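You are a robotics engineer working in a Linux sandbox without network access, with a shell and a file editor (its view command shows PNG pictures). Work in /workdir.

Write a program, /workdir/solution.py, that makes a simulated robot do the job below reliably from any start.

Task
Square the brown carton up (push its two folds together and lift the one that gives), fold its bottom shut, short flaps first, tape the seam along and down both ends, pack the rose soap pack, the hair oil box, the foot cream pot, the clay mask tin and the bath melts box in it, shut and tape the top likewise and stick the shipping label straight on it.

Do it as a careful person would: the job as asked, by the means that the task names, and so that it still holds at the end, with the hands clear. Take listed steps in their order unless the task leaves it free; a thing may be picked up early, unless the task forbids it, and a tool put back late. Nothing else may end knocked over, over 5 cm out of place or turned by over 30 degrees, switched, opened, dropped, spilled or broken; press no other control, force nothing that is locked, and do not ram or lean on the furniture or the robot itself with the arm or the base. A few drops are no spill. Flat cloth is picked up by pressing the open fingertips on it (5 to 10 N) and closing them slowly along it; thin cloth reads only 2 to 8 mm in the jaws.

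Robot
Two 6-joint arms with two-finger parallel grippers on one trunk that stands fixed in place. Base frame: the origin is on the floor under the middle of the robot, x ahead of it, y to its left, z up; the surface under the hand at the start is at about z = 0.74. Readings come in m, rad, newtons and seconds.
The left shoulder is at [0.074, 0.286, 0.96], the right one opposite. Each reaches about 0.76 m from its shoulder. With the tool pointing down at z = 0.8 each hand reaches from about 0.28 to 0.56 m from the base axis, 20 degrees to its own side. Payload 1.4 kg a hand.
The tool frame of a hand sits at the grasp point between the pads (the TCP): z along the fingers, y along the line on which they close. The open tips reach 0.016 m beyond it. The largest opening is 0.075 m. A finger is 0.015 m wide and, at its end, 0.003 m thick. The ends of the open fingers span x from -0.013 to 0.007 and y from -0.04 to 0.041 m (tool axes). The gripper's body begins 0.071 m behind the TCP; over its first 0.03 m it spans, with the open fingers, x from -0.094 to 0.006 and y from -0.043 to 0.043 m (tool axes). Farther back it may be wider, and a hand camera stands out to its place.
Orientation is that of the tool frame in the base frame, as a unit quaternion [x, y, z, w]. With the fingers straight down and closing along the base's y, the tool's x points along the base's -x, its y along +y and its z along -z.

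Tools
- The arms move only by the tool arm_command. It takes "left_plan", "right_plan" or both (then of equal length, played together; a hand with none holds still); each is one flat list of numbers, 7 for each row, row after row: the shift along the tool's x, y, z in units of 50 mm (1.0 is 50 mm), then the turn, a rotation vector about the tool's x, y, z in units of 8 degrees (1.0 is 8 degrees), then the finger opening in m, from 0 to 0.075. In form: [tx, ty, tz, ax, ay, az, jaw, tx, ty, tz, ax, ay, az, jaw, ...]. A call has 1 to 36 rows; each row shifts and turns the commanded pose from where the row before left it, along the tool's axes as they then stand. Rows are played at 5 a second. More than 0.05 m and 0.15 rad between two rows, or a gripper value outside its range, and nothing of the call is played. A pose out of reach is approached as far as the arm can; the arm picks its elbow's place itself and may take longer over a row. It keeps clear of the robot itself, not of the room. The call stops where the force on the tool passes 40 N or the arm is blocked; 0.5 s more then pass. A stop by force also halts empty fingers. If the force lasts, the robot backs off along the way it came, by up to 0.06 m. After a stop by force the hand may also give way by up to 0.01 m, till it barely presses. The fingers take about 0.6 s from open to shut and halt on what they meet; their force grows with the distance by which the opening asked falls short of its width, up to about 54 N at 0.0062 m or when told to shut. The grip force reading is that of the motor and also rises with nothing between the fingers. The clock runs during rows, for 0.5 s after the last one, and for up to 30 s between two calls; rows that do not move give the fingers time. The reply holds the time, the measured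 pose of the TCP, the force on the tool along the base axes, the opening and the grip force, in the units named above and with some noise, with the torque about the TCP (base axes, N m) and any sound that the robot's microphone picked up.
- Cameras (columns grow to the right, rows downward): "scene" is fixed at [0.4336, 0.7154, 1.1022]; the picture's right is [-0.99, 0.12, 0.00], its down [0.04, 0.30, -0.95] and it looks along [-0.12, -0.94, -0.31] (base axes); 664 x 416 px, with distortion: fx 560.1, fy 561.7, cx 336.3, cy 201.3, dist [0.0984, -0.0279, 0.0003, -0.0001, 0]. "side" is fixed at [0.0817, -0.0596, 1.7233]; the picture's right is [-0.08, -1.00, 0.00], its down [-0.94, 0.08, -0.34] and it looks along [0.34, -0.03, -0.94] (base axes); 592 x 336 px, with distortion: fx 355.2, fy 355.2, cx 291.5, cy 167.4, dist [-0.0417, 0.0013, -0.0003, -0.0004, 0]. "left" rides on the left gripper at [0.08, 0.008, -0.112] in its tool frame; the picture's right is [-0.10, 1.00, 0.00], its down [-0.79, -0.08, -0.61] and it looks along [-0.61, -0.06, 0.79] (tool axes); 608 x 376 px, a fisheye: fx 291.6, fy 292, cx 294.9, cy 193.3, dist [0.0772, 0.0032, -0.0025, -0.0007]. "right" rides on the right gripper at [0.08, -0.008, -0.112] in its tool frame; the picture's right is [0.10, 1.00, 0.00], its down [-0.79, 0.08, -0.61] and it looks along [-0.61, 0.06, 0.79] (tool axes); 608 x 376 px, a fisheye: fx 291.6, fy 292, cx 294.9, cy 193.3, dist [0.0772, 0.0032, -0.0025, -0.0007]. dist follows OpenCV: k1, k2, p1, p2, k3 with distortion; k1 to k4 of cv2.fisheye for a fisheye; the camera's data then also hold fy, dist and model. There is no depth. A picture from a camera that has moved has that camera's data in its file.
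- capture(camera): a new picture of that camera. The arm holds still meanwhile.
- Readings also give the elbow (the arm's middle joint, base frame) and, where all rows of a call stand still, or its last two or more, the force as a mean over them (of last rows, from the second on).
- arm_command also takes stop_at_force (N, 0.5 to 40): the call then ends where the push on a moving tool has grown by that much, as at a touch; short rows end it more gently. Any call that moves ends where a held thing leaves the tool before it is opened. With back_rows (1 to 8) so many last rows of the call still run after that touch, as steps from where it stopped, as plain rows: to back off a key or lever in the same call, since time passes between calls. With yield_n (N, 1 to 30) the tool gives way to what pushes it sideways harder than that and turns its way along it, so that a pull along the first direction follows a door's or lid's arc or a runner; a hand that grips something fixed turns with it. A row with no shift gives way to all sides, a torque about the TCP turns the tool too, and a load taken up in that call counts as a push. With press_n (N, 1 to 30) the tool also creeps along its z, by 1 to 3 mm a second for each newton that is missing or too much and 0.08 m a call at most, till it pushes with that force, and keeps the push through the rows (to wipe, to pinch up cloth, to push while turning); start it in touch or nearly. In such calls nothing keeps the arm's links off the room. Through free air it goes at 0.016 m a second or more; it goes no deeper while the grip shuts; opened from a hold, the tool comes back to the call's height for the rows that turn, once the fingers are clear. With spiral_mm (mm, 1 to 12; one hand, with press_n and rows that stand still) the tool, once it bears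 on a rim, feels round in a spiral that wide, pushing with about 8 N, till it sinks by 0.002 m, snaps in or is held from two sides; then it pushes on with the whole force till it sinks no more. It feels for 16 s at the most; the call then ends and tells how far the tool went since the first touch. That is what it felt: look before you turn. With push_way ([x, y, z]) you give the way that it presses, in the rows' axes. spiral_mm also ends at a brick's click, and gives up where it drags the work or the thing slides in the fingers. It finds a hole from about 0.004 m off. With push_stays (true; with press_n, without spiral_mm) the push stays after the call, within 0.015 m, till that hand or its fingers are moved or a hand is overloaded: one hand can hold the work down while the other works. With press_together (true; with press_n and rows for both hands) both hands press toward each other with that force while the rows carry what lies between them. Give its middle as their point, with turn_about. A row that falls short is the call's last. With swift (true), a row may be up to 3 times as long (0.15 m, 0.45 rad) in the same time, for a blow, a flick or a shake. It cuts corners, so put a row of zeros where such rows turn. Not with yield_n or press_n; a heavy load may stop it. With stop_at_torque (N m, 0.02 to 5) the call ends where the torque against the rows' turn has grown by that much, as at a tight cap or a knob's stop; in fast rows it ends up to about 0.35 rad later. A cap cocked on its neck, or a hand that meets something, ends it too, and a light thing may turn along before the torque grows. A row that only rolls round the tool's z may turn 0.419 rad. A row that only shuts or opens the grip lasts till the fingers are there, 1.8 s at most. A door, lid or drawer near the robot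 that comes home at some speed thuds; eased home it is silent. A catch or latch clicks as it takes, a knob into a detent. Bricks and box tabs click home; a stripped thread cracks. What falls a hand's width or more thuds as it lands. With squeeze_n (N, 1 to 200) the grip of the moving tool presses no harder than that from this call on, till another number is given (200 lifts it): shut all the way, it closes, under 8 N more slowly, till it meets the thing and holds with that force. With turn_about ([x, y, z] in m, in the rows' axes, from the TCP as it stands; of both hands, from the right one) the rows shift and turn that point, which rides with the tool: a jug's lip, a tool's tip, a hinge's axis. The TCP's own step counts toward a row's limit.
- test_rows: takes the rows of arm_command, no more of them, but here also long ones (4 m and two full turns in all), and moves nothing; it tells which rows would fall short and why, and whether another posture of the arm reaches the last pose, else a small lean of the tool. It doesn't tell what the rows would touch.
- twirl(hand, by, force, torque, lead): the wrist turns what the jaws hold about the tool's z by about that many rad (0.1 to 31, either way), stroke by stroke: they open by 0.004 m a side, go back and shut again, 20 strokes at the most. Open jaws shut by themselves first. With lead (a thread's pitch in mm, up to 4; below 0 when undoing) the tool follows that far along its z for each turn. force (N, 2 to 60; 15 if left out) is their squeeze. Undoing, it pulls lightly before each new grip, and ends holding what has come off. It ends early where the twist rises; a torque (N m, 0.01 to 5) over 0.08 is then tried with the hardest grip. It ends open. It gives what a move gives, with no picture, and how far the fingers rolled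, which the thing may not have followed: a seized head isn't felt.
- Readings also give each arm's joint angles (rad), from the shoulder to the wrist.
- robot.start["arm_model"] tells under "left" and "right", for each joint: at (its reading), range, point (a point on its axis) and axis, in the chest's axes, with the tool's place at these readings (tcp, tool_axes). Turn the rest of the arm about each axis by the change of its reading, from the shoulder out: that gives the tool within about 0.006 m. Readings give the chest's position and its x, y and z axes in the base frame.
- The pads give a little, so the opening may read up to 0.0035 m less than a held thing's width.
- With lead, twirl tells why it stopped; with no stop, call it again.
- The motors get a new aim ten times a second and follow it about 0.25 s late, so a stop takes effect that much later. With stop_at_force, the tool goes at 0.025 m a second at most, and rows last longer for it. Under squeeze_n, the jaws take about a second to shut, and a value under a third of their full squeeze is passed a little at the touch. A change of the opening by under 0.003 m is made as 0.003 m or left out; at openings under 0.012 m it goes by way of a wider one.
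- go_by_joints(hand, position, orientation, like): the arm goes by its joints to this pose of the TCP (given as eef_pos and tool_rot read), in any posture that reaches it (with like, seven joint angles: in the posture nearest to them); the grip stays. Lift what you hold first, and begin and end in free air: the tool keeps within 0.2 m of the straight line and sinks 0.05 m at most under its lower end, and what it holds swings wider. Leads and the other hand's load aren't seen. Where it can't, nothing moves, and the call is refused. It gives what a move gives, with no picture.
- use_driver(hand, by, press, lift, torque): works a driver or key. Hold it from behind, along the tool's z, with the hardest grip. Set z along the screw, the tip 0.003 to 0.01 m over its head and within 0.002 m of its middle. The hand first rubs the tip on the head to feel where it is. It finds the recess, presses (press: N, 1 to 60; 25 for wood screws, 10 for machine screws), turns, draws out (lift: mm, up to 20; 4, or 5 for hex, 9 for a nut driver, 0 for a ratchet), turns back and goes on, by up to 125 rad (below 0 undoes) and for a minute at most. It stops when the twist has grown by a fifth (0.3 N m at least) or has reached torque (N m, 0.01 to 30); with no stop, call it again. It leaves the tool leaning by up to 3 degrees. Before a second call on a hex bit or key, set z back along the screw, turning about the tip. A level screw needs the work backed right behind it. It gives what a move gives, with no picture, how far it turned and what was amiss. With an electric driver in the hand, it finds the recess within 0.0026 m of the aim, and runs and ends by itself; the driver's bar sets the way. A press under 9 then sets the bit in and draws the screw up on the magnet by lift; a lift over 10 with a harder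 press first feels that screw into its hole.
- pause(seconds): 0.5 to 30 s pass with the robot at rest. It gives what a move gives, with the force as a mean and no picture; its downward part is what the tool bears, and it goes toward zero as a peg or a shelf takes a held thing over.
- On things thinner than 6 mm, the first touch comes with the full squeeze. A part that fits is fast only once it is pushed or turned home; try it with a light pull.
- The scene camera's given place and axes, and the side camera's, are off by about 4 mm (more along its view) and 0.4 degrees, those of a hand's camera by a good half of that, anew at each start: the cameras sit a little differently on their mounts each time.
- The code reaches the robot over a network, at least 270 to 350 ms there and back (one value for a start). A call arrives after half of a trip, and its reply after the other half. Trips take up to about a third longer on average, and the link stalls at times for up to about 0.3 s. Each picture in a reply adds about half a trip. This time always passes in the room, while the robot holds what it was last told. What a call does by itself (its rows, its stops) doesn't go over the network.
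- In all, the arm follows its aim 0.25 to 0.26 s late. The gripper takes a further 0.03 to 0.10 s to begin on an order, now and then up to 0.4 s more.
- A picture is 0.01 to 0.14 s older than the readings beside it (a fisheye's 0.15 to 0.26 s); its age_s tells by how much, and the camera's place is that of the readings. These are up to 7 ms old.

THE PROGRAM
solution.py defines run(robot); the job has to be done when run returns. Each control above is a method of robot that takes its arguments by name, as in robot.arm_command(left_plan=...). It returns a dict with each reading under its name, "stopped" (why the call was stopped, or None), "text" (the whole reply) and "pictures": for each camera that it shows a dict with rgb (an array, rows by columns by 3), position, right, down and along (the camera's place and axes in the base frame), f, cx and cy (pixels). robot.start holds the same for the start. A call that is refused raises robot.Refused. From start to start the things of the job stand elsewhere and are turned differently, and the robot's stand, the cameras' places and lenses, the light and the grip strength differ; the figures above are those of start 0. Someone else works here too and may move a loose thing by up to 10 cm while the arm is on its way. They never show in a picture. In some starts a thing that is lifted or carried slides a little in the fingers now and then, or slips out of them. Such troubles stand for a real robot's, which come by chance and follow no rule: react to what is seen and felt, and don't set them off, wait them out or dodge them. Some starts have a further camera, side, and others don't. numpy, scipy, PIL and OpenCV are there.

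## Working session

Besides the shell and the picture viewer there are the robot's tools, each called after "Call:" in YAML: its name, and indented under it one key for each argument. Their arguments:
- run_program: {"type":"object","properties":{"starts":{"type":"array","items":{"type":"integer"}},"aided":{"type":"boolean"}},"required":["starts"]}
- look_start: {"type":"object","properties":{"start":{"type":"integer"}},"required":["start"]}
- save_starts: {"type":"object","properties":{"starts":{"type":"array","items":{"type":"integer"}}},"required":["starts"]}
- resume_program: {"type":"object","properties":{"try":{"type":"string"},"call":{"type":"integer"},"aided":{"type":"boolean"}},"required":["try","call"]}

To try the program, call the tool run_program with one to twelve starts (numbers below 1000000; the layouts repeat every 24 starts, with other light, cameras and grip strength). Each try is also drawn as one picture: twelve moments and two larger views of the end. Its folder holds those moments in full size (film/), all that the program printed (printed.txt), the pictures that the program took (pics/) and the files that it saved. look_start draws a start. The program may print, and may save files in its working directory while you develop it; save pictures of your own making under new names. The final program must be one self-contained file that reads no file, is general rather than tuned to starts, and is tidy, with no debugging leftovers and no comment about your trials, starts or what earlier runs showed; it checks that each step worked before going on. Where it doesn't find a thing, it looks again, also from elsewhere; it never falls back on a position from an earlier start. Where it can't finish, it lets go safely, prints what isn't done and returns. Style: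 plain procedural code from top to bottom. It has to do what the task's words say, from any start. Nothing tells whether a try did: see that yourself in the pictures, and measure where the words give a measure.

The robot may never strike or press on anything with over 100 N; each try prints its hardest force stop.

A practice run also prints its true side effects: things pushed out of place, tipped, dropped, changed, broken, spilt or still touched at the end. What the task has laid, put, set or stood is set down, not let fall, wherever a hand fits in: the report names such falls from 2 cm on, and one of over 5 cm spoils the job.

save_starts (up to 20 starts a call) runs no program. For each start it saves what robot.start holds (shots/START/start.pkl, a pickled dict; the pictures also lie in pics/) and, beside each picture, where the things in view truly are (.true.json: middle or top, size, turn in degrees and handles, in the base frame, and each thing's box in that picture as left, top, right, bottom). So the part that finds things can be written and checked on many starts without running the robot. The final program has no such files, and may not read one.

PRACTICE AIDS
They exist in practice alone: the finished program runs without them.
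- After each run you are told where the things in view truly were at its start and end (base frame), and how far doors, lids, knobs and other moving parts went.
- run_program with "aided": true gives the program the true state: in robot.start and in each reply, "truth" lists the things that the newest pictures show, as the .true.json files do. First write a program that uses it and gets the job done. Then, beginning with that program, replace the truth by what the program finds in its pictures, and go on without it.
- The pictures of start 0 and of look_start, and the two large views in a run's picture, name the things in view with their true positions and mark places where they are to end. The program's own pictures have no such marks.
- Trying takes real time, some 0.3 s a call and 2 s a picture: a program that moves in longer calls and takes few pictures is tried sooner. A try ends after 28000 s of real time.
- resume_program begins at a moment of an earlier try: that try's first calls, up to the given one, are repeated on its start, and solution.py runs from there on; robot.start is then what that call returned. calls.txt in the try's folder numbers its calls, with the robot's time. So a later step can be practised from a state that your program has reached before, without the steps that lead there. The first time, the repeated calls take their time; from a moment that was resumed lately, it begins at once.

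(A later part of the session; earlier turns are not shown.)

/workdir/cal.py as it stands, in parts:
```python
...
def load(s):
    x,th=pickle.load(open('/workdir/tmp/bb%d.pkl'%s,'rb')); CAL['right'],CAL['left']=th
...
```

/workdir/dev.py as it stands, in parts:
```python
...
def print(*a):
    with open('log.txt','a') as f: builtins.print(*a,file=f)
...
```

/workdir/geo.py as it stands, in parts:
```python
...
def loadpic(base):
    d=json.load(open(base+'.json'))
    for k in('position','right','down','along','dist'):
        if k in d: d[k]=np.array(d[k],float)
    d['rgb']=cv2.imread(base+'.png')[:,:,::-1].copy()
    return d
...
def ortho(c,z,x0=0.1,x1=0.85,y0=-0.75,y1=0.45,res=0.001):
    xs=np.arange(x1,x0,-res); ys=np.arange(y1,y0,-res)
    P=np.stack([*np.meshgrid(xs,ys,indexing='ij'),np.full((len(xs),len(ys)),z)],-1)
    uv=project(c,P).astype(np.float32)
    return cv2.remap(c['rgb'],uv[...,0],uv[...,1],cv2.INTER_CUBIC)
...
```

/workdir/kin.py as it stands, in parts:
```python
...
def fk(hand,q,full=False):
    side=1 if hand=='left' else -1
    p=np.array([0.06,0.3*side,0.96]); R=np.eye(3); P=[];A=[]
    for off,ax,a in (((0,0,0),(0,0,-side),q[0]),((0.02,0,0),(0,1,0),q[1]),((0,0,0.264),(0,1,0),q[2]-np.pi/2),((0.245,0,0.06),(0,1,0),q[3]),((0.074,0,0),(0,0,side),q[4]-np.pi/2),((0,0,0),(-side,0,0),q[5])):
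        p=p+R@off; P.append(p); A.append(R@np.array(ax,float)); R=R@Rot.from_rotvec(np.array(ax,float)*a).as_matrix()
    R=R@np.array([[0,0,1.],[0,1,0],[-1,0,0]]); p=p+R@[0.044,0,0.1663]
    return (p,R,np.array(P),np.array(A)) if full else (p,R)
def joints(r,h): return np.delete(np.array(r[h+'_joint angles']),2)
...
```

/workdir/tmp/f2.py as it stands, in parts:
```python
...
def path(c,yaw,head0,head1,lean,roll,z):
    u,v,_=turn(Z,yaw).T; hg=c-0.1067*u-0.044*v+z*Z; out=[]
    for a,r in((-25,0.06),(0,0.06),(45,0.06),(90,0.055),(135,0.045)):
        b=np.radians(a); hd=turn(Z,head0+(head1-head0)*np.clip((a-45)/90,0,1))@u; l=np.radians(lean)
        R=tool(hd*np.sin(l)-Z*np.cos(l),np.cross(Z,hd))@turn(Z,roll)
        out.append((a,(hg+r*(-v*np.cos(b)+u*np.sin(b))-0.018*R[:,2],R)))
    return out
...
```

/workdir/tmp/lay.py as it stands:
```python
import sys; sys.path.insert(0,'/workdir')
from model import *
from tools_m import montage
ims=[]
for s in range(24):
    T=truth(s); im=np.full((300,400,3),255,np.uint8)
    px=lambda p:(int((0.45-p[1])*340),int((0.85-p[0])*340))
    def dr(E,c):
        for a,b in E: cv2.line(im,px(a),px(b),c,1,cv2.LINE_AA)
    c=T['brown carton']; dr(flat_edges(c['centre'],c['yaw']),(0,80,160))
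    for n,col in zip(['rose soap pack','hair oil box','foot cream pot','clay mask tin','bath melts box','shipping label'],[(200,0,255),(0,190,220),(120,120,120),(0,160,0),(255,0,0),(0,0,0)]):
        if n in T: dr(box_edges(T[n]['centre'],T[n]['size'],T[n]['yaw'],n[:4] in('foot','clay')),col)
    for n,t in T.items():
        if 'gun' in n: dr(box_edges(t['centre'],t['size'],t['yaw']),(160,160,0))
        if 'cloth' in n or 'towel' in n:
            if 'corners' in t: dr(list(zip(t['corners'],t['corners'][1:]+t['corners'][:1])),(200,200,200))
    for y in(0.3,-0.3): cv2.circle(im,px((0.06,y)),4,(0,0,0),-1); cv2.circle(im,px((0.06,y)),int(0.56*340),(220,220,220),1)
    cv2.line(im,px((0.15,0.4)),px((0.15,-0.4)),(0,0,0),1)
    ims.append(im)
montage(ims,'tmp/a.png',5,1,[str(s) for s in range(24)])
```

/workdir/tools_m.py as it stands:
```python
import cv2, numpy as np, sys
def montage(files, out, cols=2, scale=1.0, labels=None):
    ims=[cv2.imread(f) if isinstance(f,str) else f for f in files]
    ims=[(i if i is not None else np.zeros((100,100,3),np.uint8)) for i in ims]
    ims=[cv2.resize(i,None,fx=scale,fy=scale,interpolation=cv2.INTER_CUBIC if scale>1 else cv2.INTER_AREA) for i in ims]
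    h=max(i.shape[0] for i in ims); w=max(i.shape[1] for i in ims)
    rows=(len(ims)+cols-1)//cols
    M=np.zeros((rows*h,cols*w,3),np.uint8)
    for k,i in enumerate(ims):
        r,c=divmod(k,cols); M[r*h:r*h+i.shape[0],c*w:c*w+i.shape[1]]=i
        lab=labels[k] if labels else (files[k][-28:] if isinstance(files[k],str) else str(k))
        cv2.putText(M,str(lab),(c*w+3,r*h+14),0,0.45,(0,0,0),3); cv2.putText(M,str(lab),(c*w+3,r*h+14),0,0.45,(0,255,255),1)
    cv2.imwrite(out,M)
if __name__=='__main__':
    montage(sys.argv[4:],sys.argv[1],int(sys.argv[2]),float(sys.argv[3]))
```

```bash
cd /workdir; python3 tmp/lay.py; python3 - <<'E'
import json
for t in json.load(open('shots/3/pics/000_side.true.json'))['things']: print({k:v for k,v in t.items() if k!='box'})
E
```

```text
{'name': 'brown carton', 'centre': [0.375, -0.105, 0.742], 'size': [0.21, 0.096, 0.004], 'yaw': -90.0, 'tilt': 0, 'foot_top_z': [0.74, 0.743]}
{'name': 'rose soap pack', 'centre': [0.257, 0.204, 0.754], 'size': [0.078, 0.05, 0.028], 'yaw': 66.0, 'tilt': 0, 'foot_top_z': [0.74, 0.768]}
{'name': 'brown carton inside', 'top': [0.333, -0.105, 0.818], 'size': [0.198, 0.138], 'yaw': -90.0}
{'name': 'hair oil box', 'centre': [0.394, 0.24, 0.757], 'size': [0.092, 0.034, 0.034], 'yaw': -119.0, 'tilt': 0, 'foot_top_z': [0.74, 0.774]}
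{'name': 'foot cream pot', 'centre': [0.347, 0.14, 0.759], 'size': [0.05, 0.05, 0.038], 'yaw': 87.0, 'tilt': 0, 'foot_top_z': [0.74, 0.778]}
{'name': 'clay mask tin', 'centre': [0.451, 0.057, 0.754], 'size': [0.054, 0.054, 0.028], 'yaw': 37.0, 'tilt': 0, 'foot_top_z': [0.74, 0.768]}
{'name': 'bath melts box', 'centre': [0.544, 0.042, 0.758], 'size': [0.056, 0.046, 0.036], 'yaw': -46.0, 'tilt': 0, 'foot_top_z': [0.74, 0.776]}
{'name': 'shipping label', 'centre': [0.522, 0.182, 0.815], 'size': [0.076, 0.114, 0.0], 'yaw': -78.0, 'tilt': 0, 'foot_top_z': [0.814, 0.816]}
{'name': 'purple face cloth', 'centre': [0.302, 0.435, 0.768], 'corners': [[0.26, 0.496, 0.762], [0.268, 0.32, 0.743], [0.325, 0.349, 0.765], [0.325, 0.547, 0.743]], 'top_z': 0.818, 'own_corners': [[0.325, 0.547, 0.743], [0.36, 0.43, 0.745], [0.268, 0.32, 0.743], [0.366, 0.452, 0.786]], 'lies_open': 0.21}
{'name': 'brown carton left bottom flap', 'centre': [0.293, -0.075, 0.748], 'handles': [[0.263, -0.099, 0.749]], 'moves': 'turns', 'axis': [0.0, -1.0, 0.03], 'pivot': [0.331, -0.075, 0.748], 'now': 0.0, 'shut_open': [90.0, 0.0]}
{'name': 'brown carton front bottom flap', 'centre': [0.289, -0.105, 0.742], 'handles': [[0.259, -0.071, 0.742]], 'moves': 'turns', 'axis': [0.0, 1.0, 0.0], 'pivot': [0.327, -0.105, 0.742], 'now': 0.0, 'shut_open': [90.0, 0.0]}
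{'name': 'brown carton left wall', 'centre': [0.375, -0.075, 0.748], 'moves': 'turns', 'axis': [-1.0, 0.0, 0.0], 'pivot': [0.375, -0.15, 0.749], 'now': 2.0, 'shut_open': [90.0, 0.0]}
{'name': 'brown carton back bottom flap', 'centre': [0.289, -0.255, 0.751], 'handles': [[0.259, -0.289, 0.751]], 'moves': 'turns', 'axis': [0.0, -1.0, 0.0], 'pivot': [0.327, -0.255, 0.751], 'now': 0.0, 'shut_open': [90.0, 0.0]}
{'name': 'brown carton left top flap', 'centre': [0.457, -0.075, 0.748], 'handles': [[0.487, -0.075, 0.748]], 'moves': 'turns', 'axis': [0.0, 1.0, -0.03], 'pivot': [0.419, -0.075, 0.748], 'now': 0.0, 'shut_open': [90.0, 0.0]}
{'name': 'brown carton back wall', 'centre': [0.375, -0.255, 0.751], 'moves': 'turns', 'axis': [-1.0, 0.0, 0.0], 'pivot': [0.375, -0.36, 0.749], 'now': 178.0, 'shut_open': [90.0, 0.0]}
{'name': 'brown carton front top flap', 'centre': [0.461, -0.105, 0.742], 'handles': [[0.491, -0.105, 0.742]], 'moves': 'turns', 'axis': [0.0, -1.0, 0.0], 'pivot': [0.423, -0.105, 0.742], 'now': 0.0, 'shut_open': [90.0, 0.0]}
```

View /workdir/tmp/a.png

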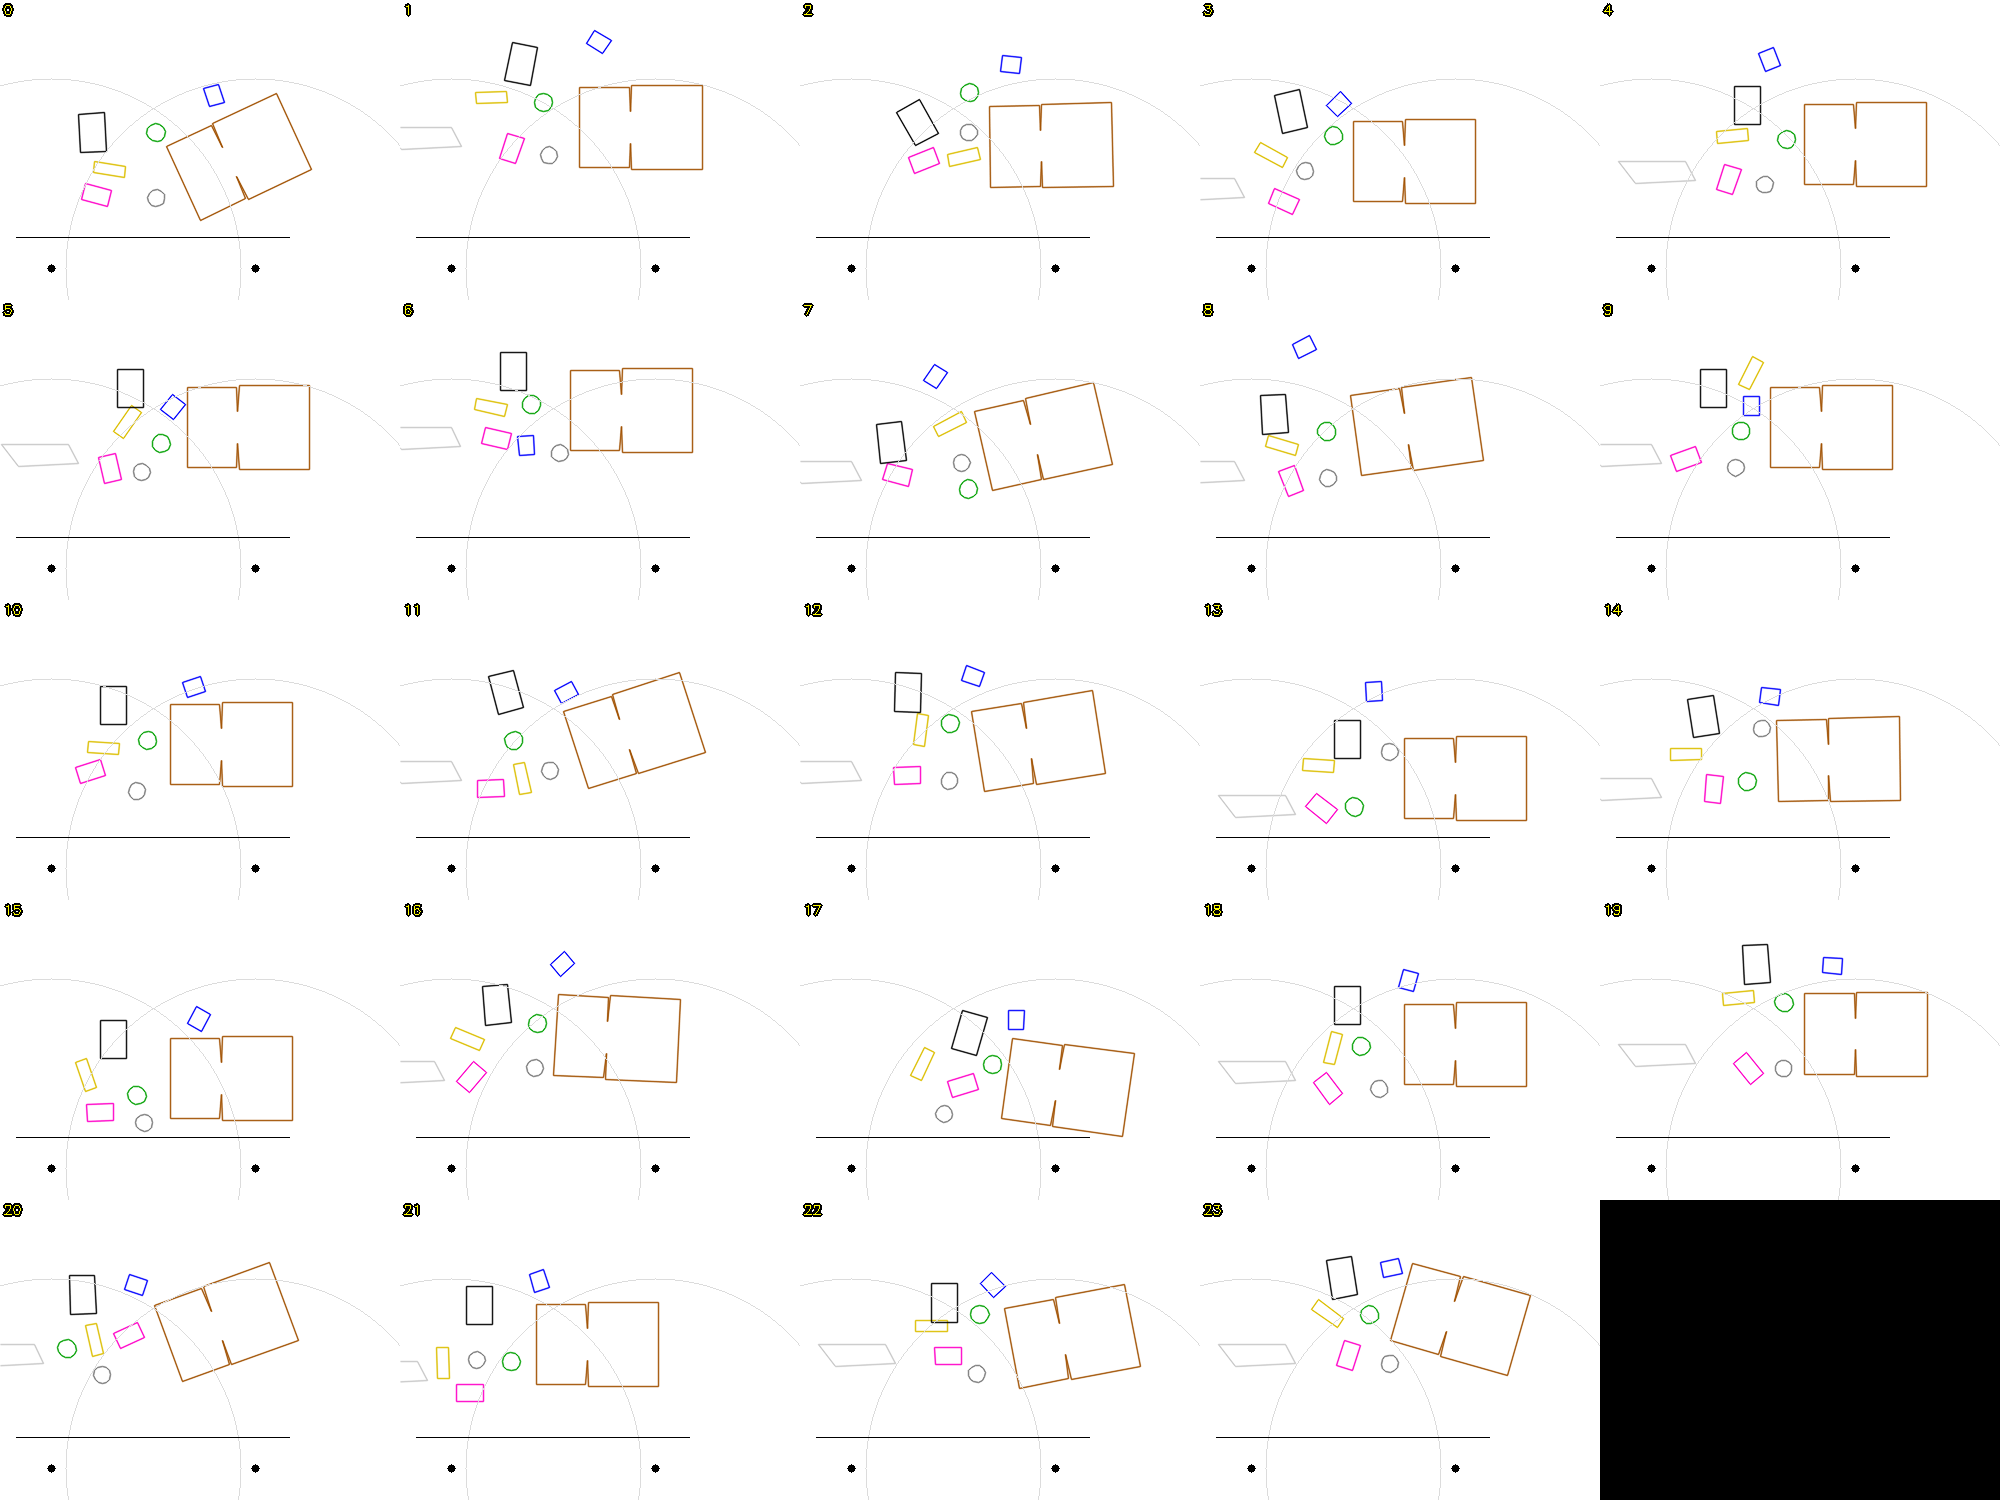

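View /workdir/runs/044_start3/film.png

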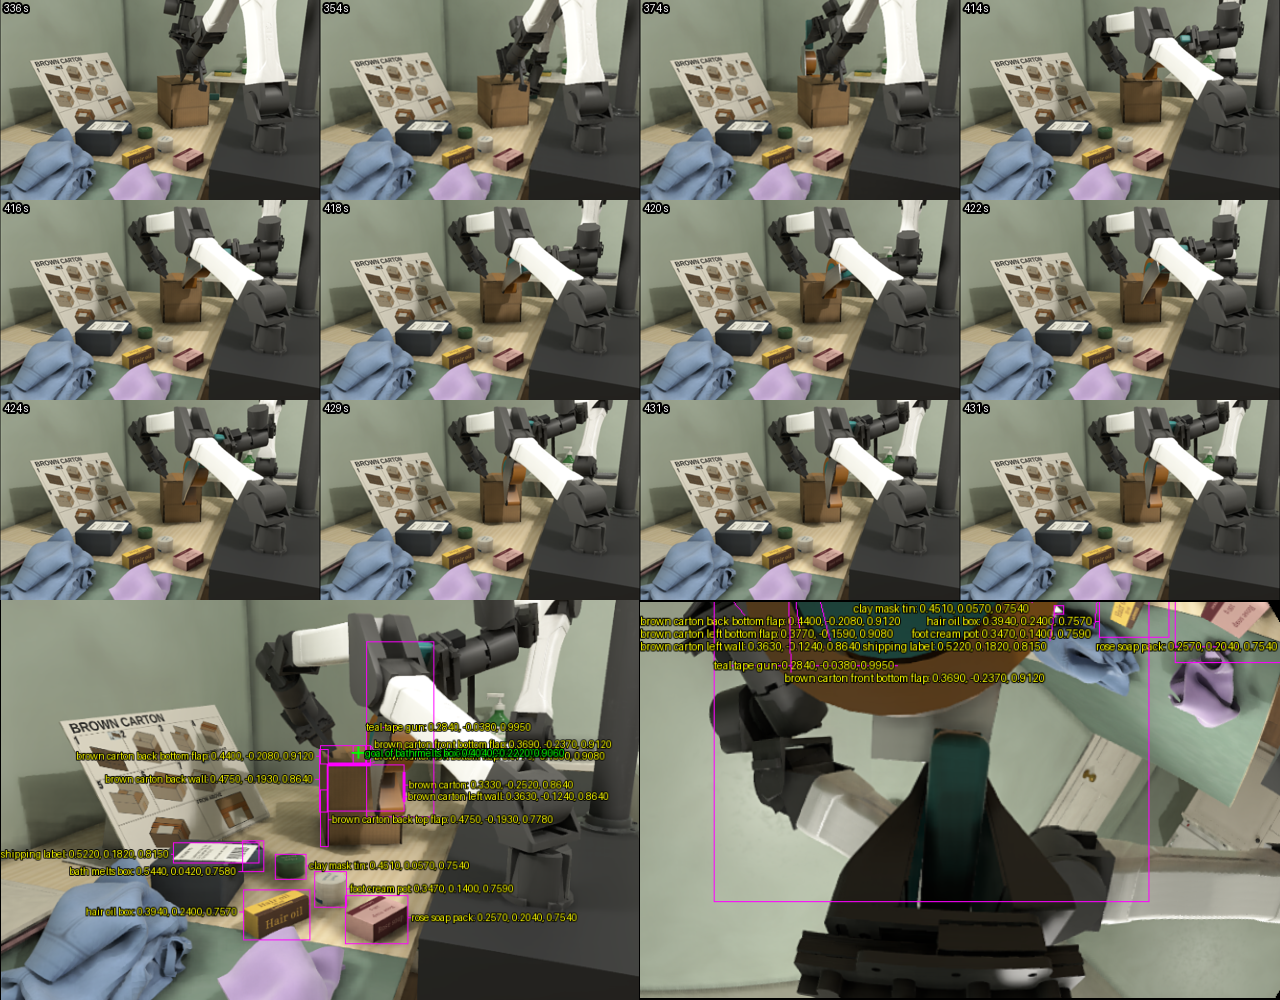

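```bash
cd /workdir; cat > tmp/o.py <<'E'
import sys; sys.path.insert(0,'/workdir')
from model import *
from tools_m import montage
ims=[]; ss=[int(a) for a in sys.argv[1:]]
for s in ss:
    c=loadpic('shots/%d/pics/000_side'%s); im=ortho(c,0.74,0.1,0.9,-0.75,0.35,0.0022)[:,:,::-1].copy()
    px=lambda p:(int((0.35-p[1])/0.0022),int((0.9-p[0])/0.0022))
    for x in np.arange(0.2,0.9,0.1):
        for y in np.arange(-0.7,0.35,0.1): cv2.circle(im,px((x,y)),2 if abs(x-0.4)<0.01 or abs(y)<0.01 else 1,(0,0,255),-1)
    ims.append(im)
montage(ims,'tmp/a.png',4,1,[str(s) for s in ss])
E
python3 tmp/o.py 6 19 22 23 13 17 0 20 15 1 8 11
```

```text
(no output)
```

View /workdir/tmp/a.png

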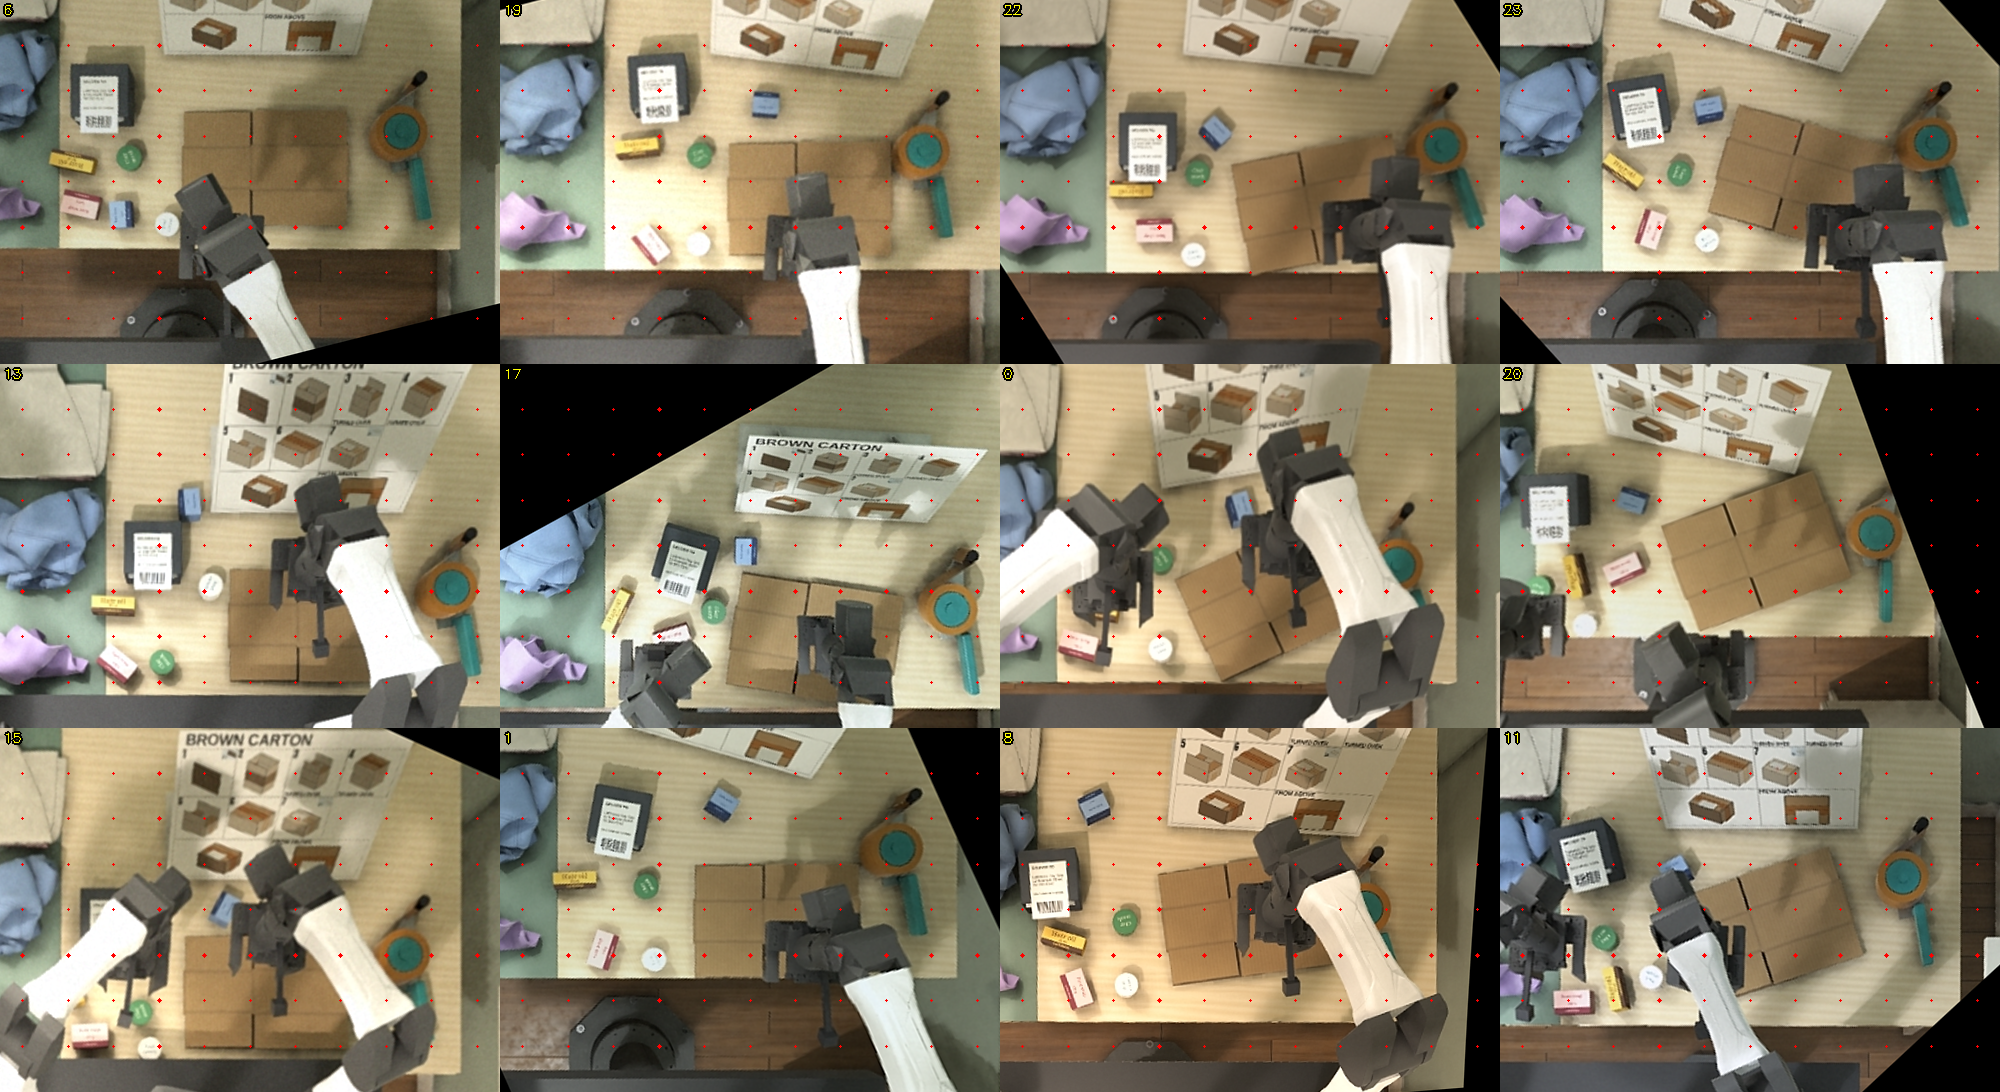

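```bash
cd /workdir; for k in 020 027 033; do echo "#### $k"; grep -v '^\[ \|^\[-' runs/${k}_start3/log.txt | cut -c1-130 | sed 's/ [fblr][BT]=0//g'; done; python3 - <<'E'
import pickle,numpy as np
from kin import *
e=[]
for s in range(44):
    r=pickle.load(open('shots/%d/start.pkl'%s,'rb'))
    for h in('left','right'): e.append(fk(h,joints(r,h))[0]-r[h+'_eef_pos'])
print(np.abs(e).max(0))
E
```

```text
#### 020
[8]  t=15 | l 352 21 767 F 0 -1 2 w0.0 | r 352 -383 771 F 0 0 2 w12.2
[9] down t=16 | l 346 22 755 F -5 13 22 w0.0 | r 351 -383 761 F -1 0 8 w12.2
[12] in t=19 | l 346 20 755 F -1 19 26 w0.0 | r 350 -379 761 F -4 -13 17 w12.5
   carton [0.375, -0.105, 0.742] -90.0 0 bW=178 lW=2 rW=2
   STOPPED stopped in row 2 (right hand): the force on the tool passed its limit at 40 N (the reading
[14] th 2 t=21 | l 348 15 757 F 2 -2 -1 w0.0 | r 351 -380 762 F -2 -1 3 w12.5
   carton [0.375, -0.107, 0.742] -90.0 0 bW=178 lW=2 rW=2
[16] th 6 t=24 | l 348 11 757 F -2 5 1 w0.0 | r 340 -357 771 F 0 -6 -2 w12.8
   carton [0.374, -0.105, 0.742] -90.0 0 bW=178 lW=2 rW=2
[18] th 12 t=25 | l 348 12 757 F -1 4 4 w0.0 | r 343 -356 787 F 1 -4 -2 w12.5
   carton [0.375, -0.104, 0.747] -90.0 3 bW=178 lW=2 rW=2
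[20] th 20 t=27 | l 348 13 757 F 0 0 4 w0.0 | r 348 -355 805 F 0 -2 -2 w12.5
   carton [0.376, -0.104, 0.752] -89.0 6 bW=178 lW=2 rW=2
[22] th 30 t=29 | l 348 14 756 F -1 2 7 w0.0 | r 350 -351 827 F 1 -4 -2 w12.5
   carton [0.377, -0.103, 0.758] -88.0 9 bW=178 lW=2 rW=2
[24] th 45 t=31 | l 348 14 756 F 1 1 7 w0.0 | r 357 -341 855 F 0 -7 -1 w12.8
   carton [0.38, -0.1, 0.766] -87.0 14 bW=178 lW=2 rW=2
[26] th 60 t=33 | l 348 14 756 F 0 -1 5 w0.0 | r 353 -305 880 F 2 -4 0 w12.5
   carton [0.378, -0.104, 0.742] -88.0 0 bW=130 lW=49 rW=49
[29] back t=37 | l 348 14 756 F 0 2 6 w0.0 | r 341 -376 831 F -2 2 1 w12.2
   carton [0.374, -0.105, 0.742] -90.0 0 bW=163 lW=16 rW=16
[34] th 20 t=42 | l 348 14 756 F 0 0 6 w0.0 | r 348 -322 815 F 2 -3 -1 w75.1
   carton [0.375, -0.105, 0.742] -90.0 0 bW=163 lW=16 rW=16
[36] th 30 t=44 | l 348 14 756 F 0 0 6 w0.0 | r 353 -311 839 F 0 -4 -1 w75.1
   carton [0.376, -0.104, 0.742] -89.0 0 bW=152 lW=27 rW=27
[38] th 45 t=46 | l 348 14 756 F -1 0 5 w0.0 | r 353 -286 865 F 0 -3 -2 w75.1
   carton [0.376, -0.104, 0.742] -89.0 0 bW=137 lW=42 rW=42
[40] th 60 t=49 | l 348 14 756 F -1 1 5 w0.0 | r 352 -253 886 F 1 -3 -2 w75.1
   carton [0.377, -0.105, 0.747] -89.0 3 bW=126 lW=54 rW=54
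[42] th 75 t=51 | l 348 14 756 F 0 -1 5 w0.0 | r 358 -210 905 F -1 -8 8 w75.1
   carton [0.38, -0.105, 0.747] -87.0 2 bW=106 lW=73 rW=73
[44] th 90 t=53 | l 348 14 756 F -1 1 5 w0.0 | r 351 -173 903 F 0 -2 7 w75.1
   carton [0.378, -0.106, 0.743] -88.0 1 bW=85 lW=94 rW=94
[49] th 105 t=59 | l 300 179 912 F 0 -1 -2 w0.0 | r 350 -141 897 F -2 -1 7 w75.1
   carton [0.378, -0.105, 0.742] -88.0 0 bW=71 rW=108
[51] th 120 t=61 | l 300 179 912 F 1 0 -1 w0.0 | r 348 -111 882 F -2 0 3 w75.1
   carton [0.378, -0.105, 0.742] -88.0 0 bW=57 rW=122
[53] th 135 t=63 | l 300 179 912 F 1 0 -1 w0.0 | r 352 -117 865 F 0 2 4 w75.1
   carton [0.382, -0.13, 0.742] -88.0 0 bW=45 lW=134 rW=134
   STOPPED stopped in row 5 (right hand): the force on the tool passed its limit at 42 N (the reading
[55] th 150 t=66 | l 300 179 912 F 0 0 1 w0.0 | r 355 -125 859 F 1 -1 6 w75.1
   carton [0.382, -0.132, 0.742] -88.0 0 fT=1 bW=45 rW=135
   STOPPED stopped in row 6 (right hand): the force on the tool passed its limit at 60 N (the reading
[57] th 163 t=70 | l 300 179 912 F 0 0 1 w0.0 | r 357 -127 858 F 2 0 5 w75.1
   carton [0.382, -0.132, 0.742] -88.0 0 fT=1 bW=45 rW=135
[60] th 150 t=72 | l 300 179 912 F -1 0 -1 w0.0 | r 355 -128 854 F -4 -4 26 w75.1
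   carton [0.382, -0.132, 0.742] -88.0 0 fT=1 bW=45 rW=135
[62] th 135 t=75 | l 300 179 912 F 0 -1 1 w0.0 | r 354 -125 866 F -2 -2 2 w75.1
   carton [0.382, -0.132, 0.742] -88.0 0 fT=1 bW=45 rW=135
[64] th 120 t=77 | l 300 179 912 F 0 0 0 w0.0 | r 349 -133 885 F 0 1 -2 w75.1
   carton [0.382, -0.132, 0.742] -88.0 0 bW=55 lW=124 rW=124
[66] th 100 t=79 | l 300 179 912 F 0 0 0 w0.0 | r 350 -178 906 F 2 0 0 w75.1
   carton [0.382, -0.132, 0.742] -88.0 0 bW=75 lW=104 rW=104
[68]  t=81 | l 300 179 912 F 0 0 -1 w0.0 | r 355 -208 955 F 0 0 -2 w75.1
   carton [0.382, -0.132, 0.742] -88.0 0 bW=87 rW=92
   carton [0.382, -0.132, 0.742] -88.0 0 bW=87 lW=92 rW=92
#### 027
   carton [0.382, -0.132, 0.742] -88.0 0 bW=87 lW=92 rW=92
   walls [ 0.379 -0.021  0.819] [ 0.385 -0.235  0.819]
[82] in t=110 | l 285 -91 896 F 1 -1 -2 w49.6 | r 300 -451 979 F 0 0 0 w75.1
   carton [0.382, -0.132, 0.742] -88.0 0 bW=87 lW=92 rW=92
   STOPPED stopped in row 5 (left hand): the held thing left the tool; the commanded pose is now the 
[84] up t=113 | l 287 -90 919 F 0 -1 0 w11.9 | r 300 -450 979 F 0 0 0 w75.1
   carton [0.369, -0.129, 0.751] -89.0 5 bB=-5 bW=88 lW=91 rW=91
[86] pinch t=119 | l 287 -91 923 F 1 0 -1 w3.8 | r 300 -450 979 F 0 0 0 w75.1
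   carton [0.368, -0.129, 0.748] -89.0 6 bB=-14 bW=89 lW=90 rW=90
[91] t 0.25 t=124 | l 309 -97 975 F -1 1 2 w4.6 | r 300 -450 979 F 1 0 0 w75.1
   carton [0.333, -0.132, 0.782] -89.0 23 bB=-18 bW=90 lW=89 rW=89
[96] t 0.50 t=129 | l 331 -97 1005 F 3 -3 1 w4.1 | r 300 -450 979 F -1 1 0 w75.1
   carton [0.3, -0.13, 0.809] -88.0 37 bB=-29 bW=92 lW=87 rW=87
[101] t 0.75 t=133 | l 359 -105 1029 F 3 -3 0 w3.2 | r 300 -450 979 F 0 0 0 w75.1
   carton [0.236, -0.175, 0.895] -73.0 76 bB=-13 bW=93 lW=86 rW=86
[106] t 1.00 t=138 | l 377 -106 1034 F -2 3 -2 w3.2 | r 300 -450 979 F 1 0 -1 w75.1
   carton [0.244, -0.225, 0.957] -57.0 96 bB=-14 bW=93 lW=86 rW=86
[111] down 0.33 t=143 | l 395 -93 1022 F -1 1 -3 w3.2 | r 300 -450 979 F 0 0 0 w75.1
   carton [0.27, -0.206, 0.921] -58.0 89 bB=-14 bW=93 lW=86 rW=86
[114] down 0.67 t=145 | l 410 -83 1000 F 0 0 0 w3.2 | r 300 -450 979 F -1 0 0 w75.1
   carton [0.296, -0.19, 0.883] -58.0 82 bB=-14 bW=93 lW=86 rW=86
[119] down 1.00 t=149 | l 430 -74 966 F -3 2 1 w3.5 | r 300 -450 979 F 0 0 1 w75.1
   carton [0.311, -0.176, 0.864] -58.0 88 bB=-3 bW=95 lW=84 rW=84
[125]  t=155 | l 393 -18 1012 F -2 2 -2 w30.4 | r 300 -450 979 F 0 0 1 w75.1
   carton [0.314, -0.174, 0.864] -58.0 90 bB=-8 bW=95 lW=84
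#### 033
[127] pinch t=158 | l 431 -75 966 F -1 1 0 w3.5 | r 447 -235 964 F 0 1 0 w2.6
   carton [0.32, -0.192, 0.864] -58.0 88 bB=-2 bW=89 lW=90 rW=90
[129] over t=160 | l 432 -75 967 F 1 0 1 w3.5 | r 454 -242 966 F -4 1 -2 w2.6
   carton [0.334, -0.208, 0.865] -58.0 88 bB=-2 bW=82 lW=97 rW=97
[133] square t=164 | l 430 -73 964 F 0 -1 0 w3.5 | r 444 -236 963 F -4 1 -2 w2.6
   carton [0.317, -0.19, 0.865] -59.0 89 bB=-2 bW=89 lW=91 rW=91
[138] free t=169 | l 395 -17 1010 F 0 0 -1 w29.6 | r 442 -241 963 F -1 1 -1 w2.6
   carton [0.314, -0.195, 0.865] -60.0 90 bB=-8 bW=89 lW=90 rW=90
[142]  t=174 | l 312 -26 975 F 2 -2 -1 w0.0 | r 442 -241 963 F -2 0 -1 w2.6
   carton [0.314, -0.195, 0.865] -60.0 90 bB=-8 bW=89 lW=90 rW=90
[144] arc 15 t=176 | l 330 -51 974 F -3 5 -1 w0.0 | r 442 -245 963 F -1 -1 -1 w2.6
   carton [0.316, -0.202, 0.867] -61.0 91 bB=-8 lB=5 rB=1 bW=89 lW=90 rW=90
[146] arc 30 t=178 | l 336 -62 967 F -3 6 0 w0.0 | r 445 -250 963 F 1 -3 -1 w2.6
   carton [0.319, -0.208, 0.867] -61.0 91 bB=-8 lB=10 rB=3 bW=89 lW=90 rW=90
[148] arc 45 t=179 | l 344 -72 959 F -5 9 1 w0.0 | r 449 -254 964 F 0 -5 -2 w2.6
   carton [0.325, -0.214, 0.867] -61.0 91 bB=-8 lB=18 rB=4 bW=90 lW=89 rW=89
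[150] arc 60 t=181 | l 350 -83 952 F -4 8 2 w0.0 | r 449 -254 964 F 0 -3 -2 w2.6
   carton [0.325, -0.214, 0.867] -60.0 91 bB=-8 lB=37 rB=4 bW=90 lW=89 rW=89
[152] arc 90 t=183 | l 359 -98 931 F -2 4 6 w0.0 | r 450 -254 964 F 1 -4 -2 w2.6
   carton [0.325, -0.214, 0.866] -60.0 90 bB=-8 lB=81 rB=4 bW=90 lW=89 rW=89
   carton [0.317, -0.204, 0.866] -59.0 90 bB=-8 lB=42 rB=1 bW=90 lW=89 rW=89
[157] 120 t=188 | l 361 -99 916 F 0 0 4 w0.0 | r 445 -245 963 F -1 0 -1 w2.6
   carton [0.317, -0.203, 0.866] -59.0 90 bB=-8 lB=100 rB=1 bW=90 lW=89 rW=89
   carton [0.317, -0.203, 0.866] -59.0 90 bB=-8 lB=53 rB=1 bW=90 lW=89 rW=89
[0.00057201 0.0007128  0.00056302]
```

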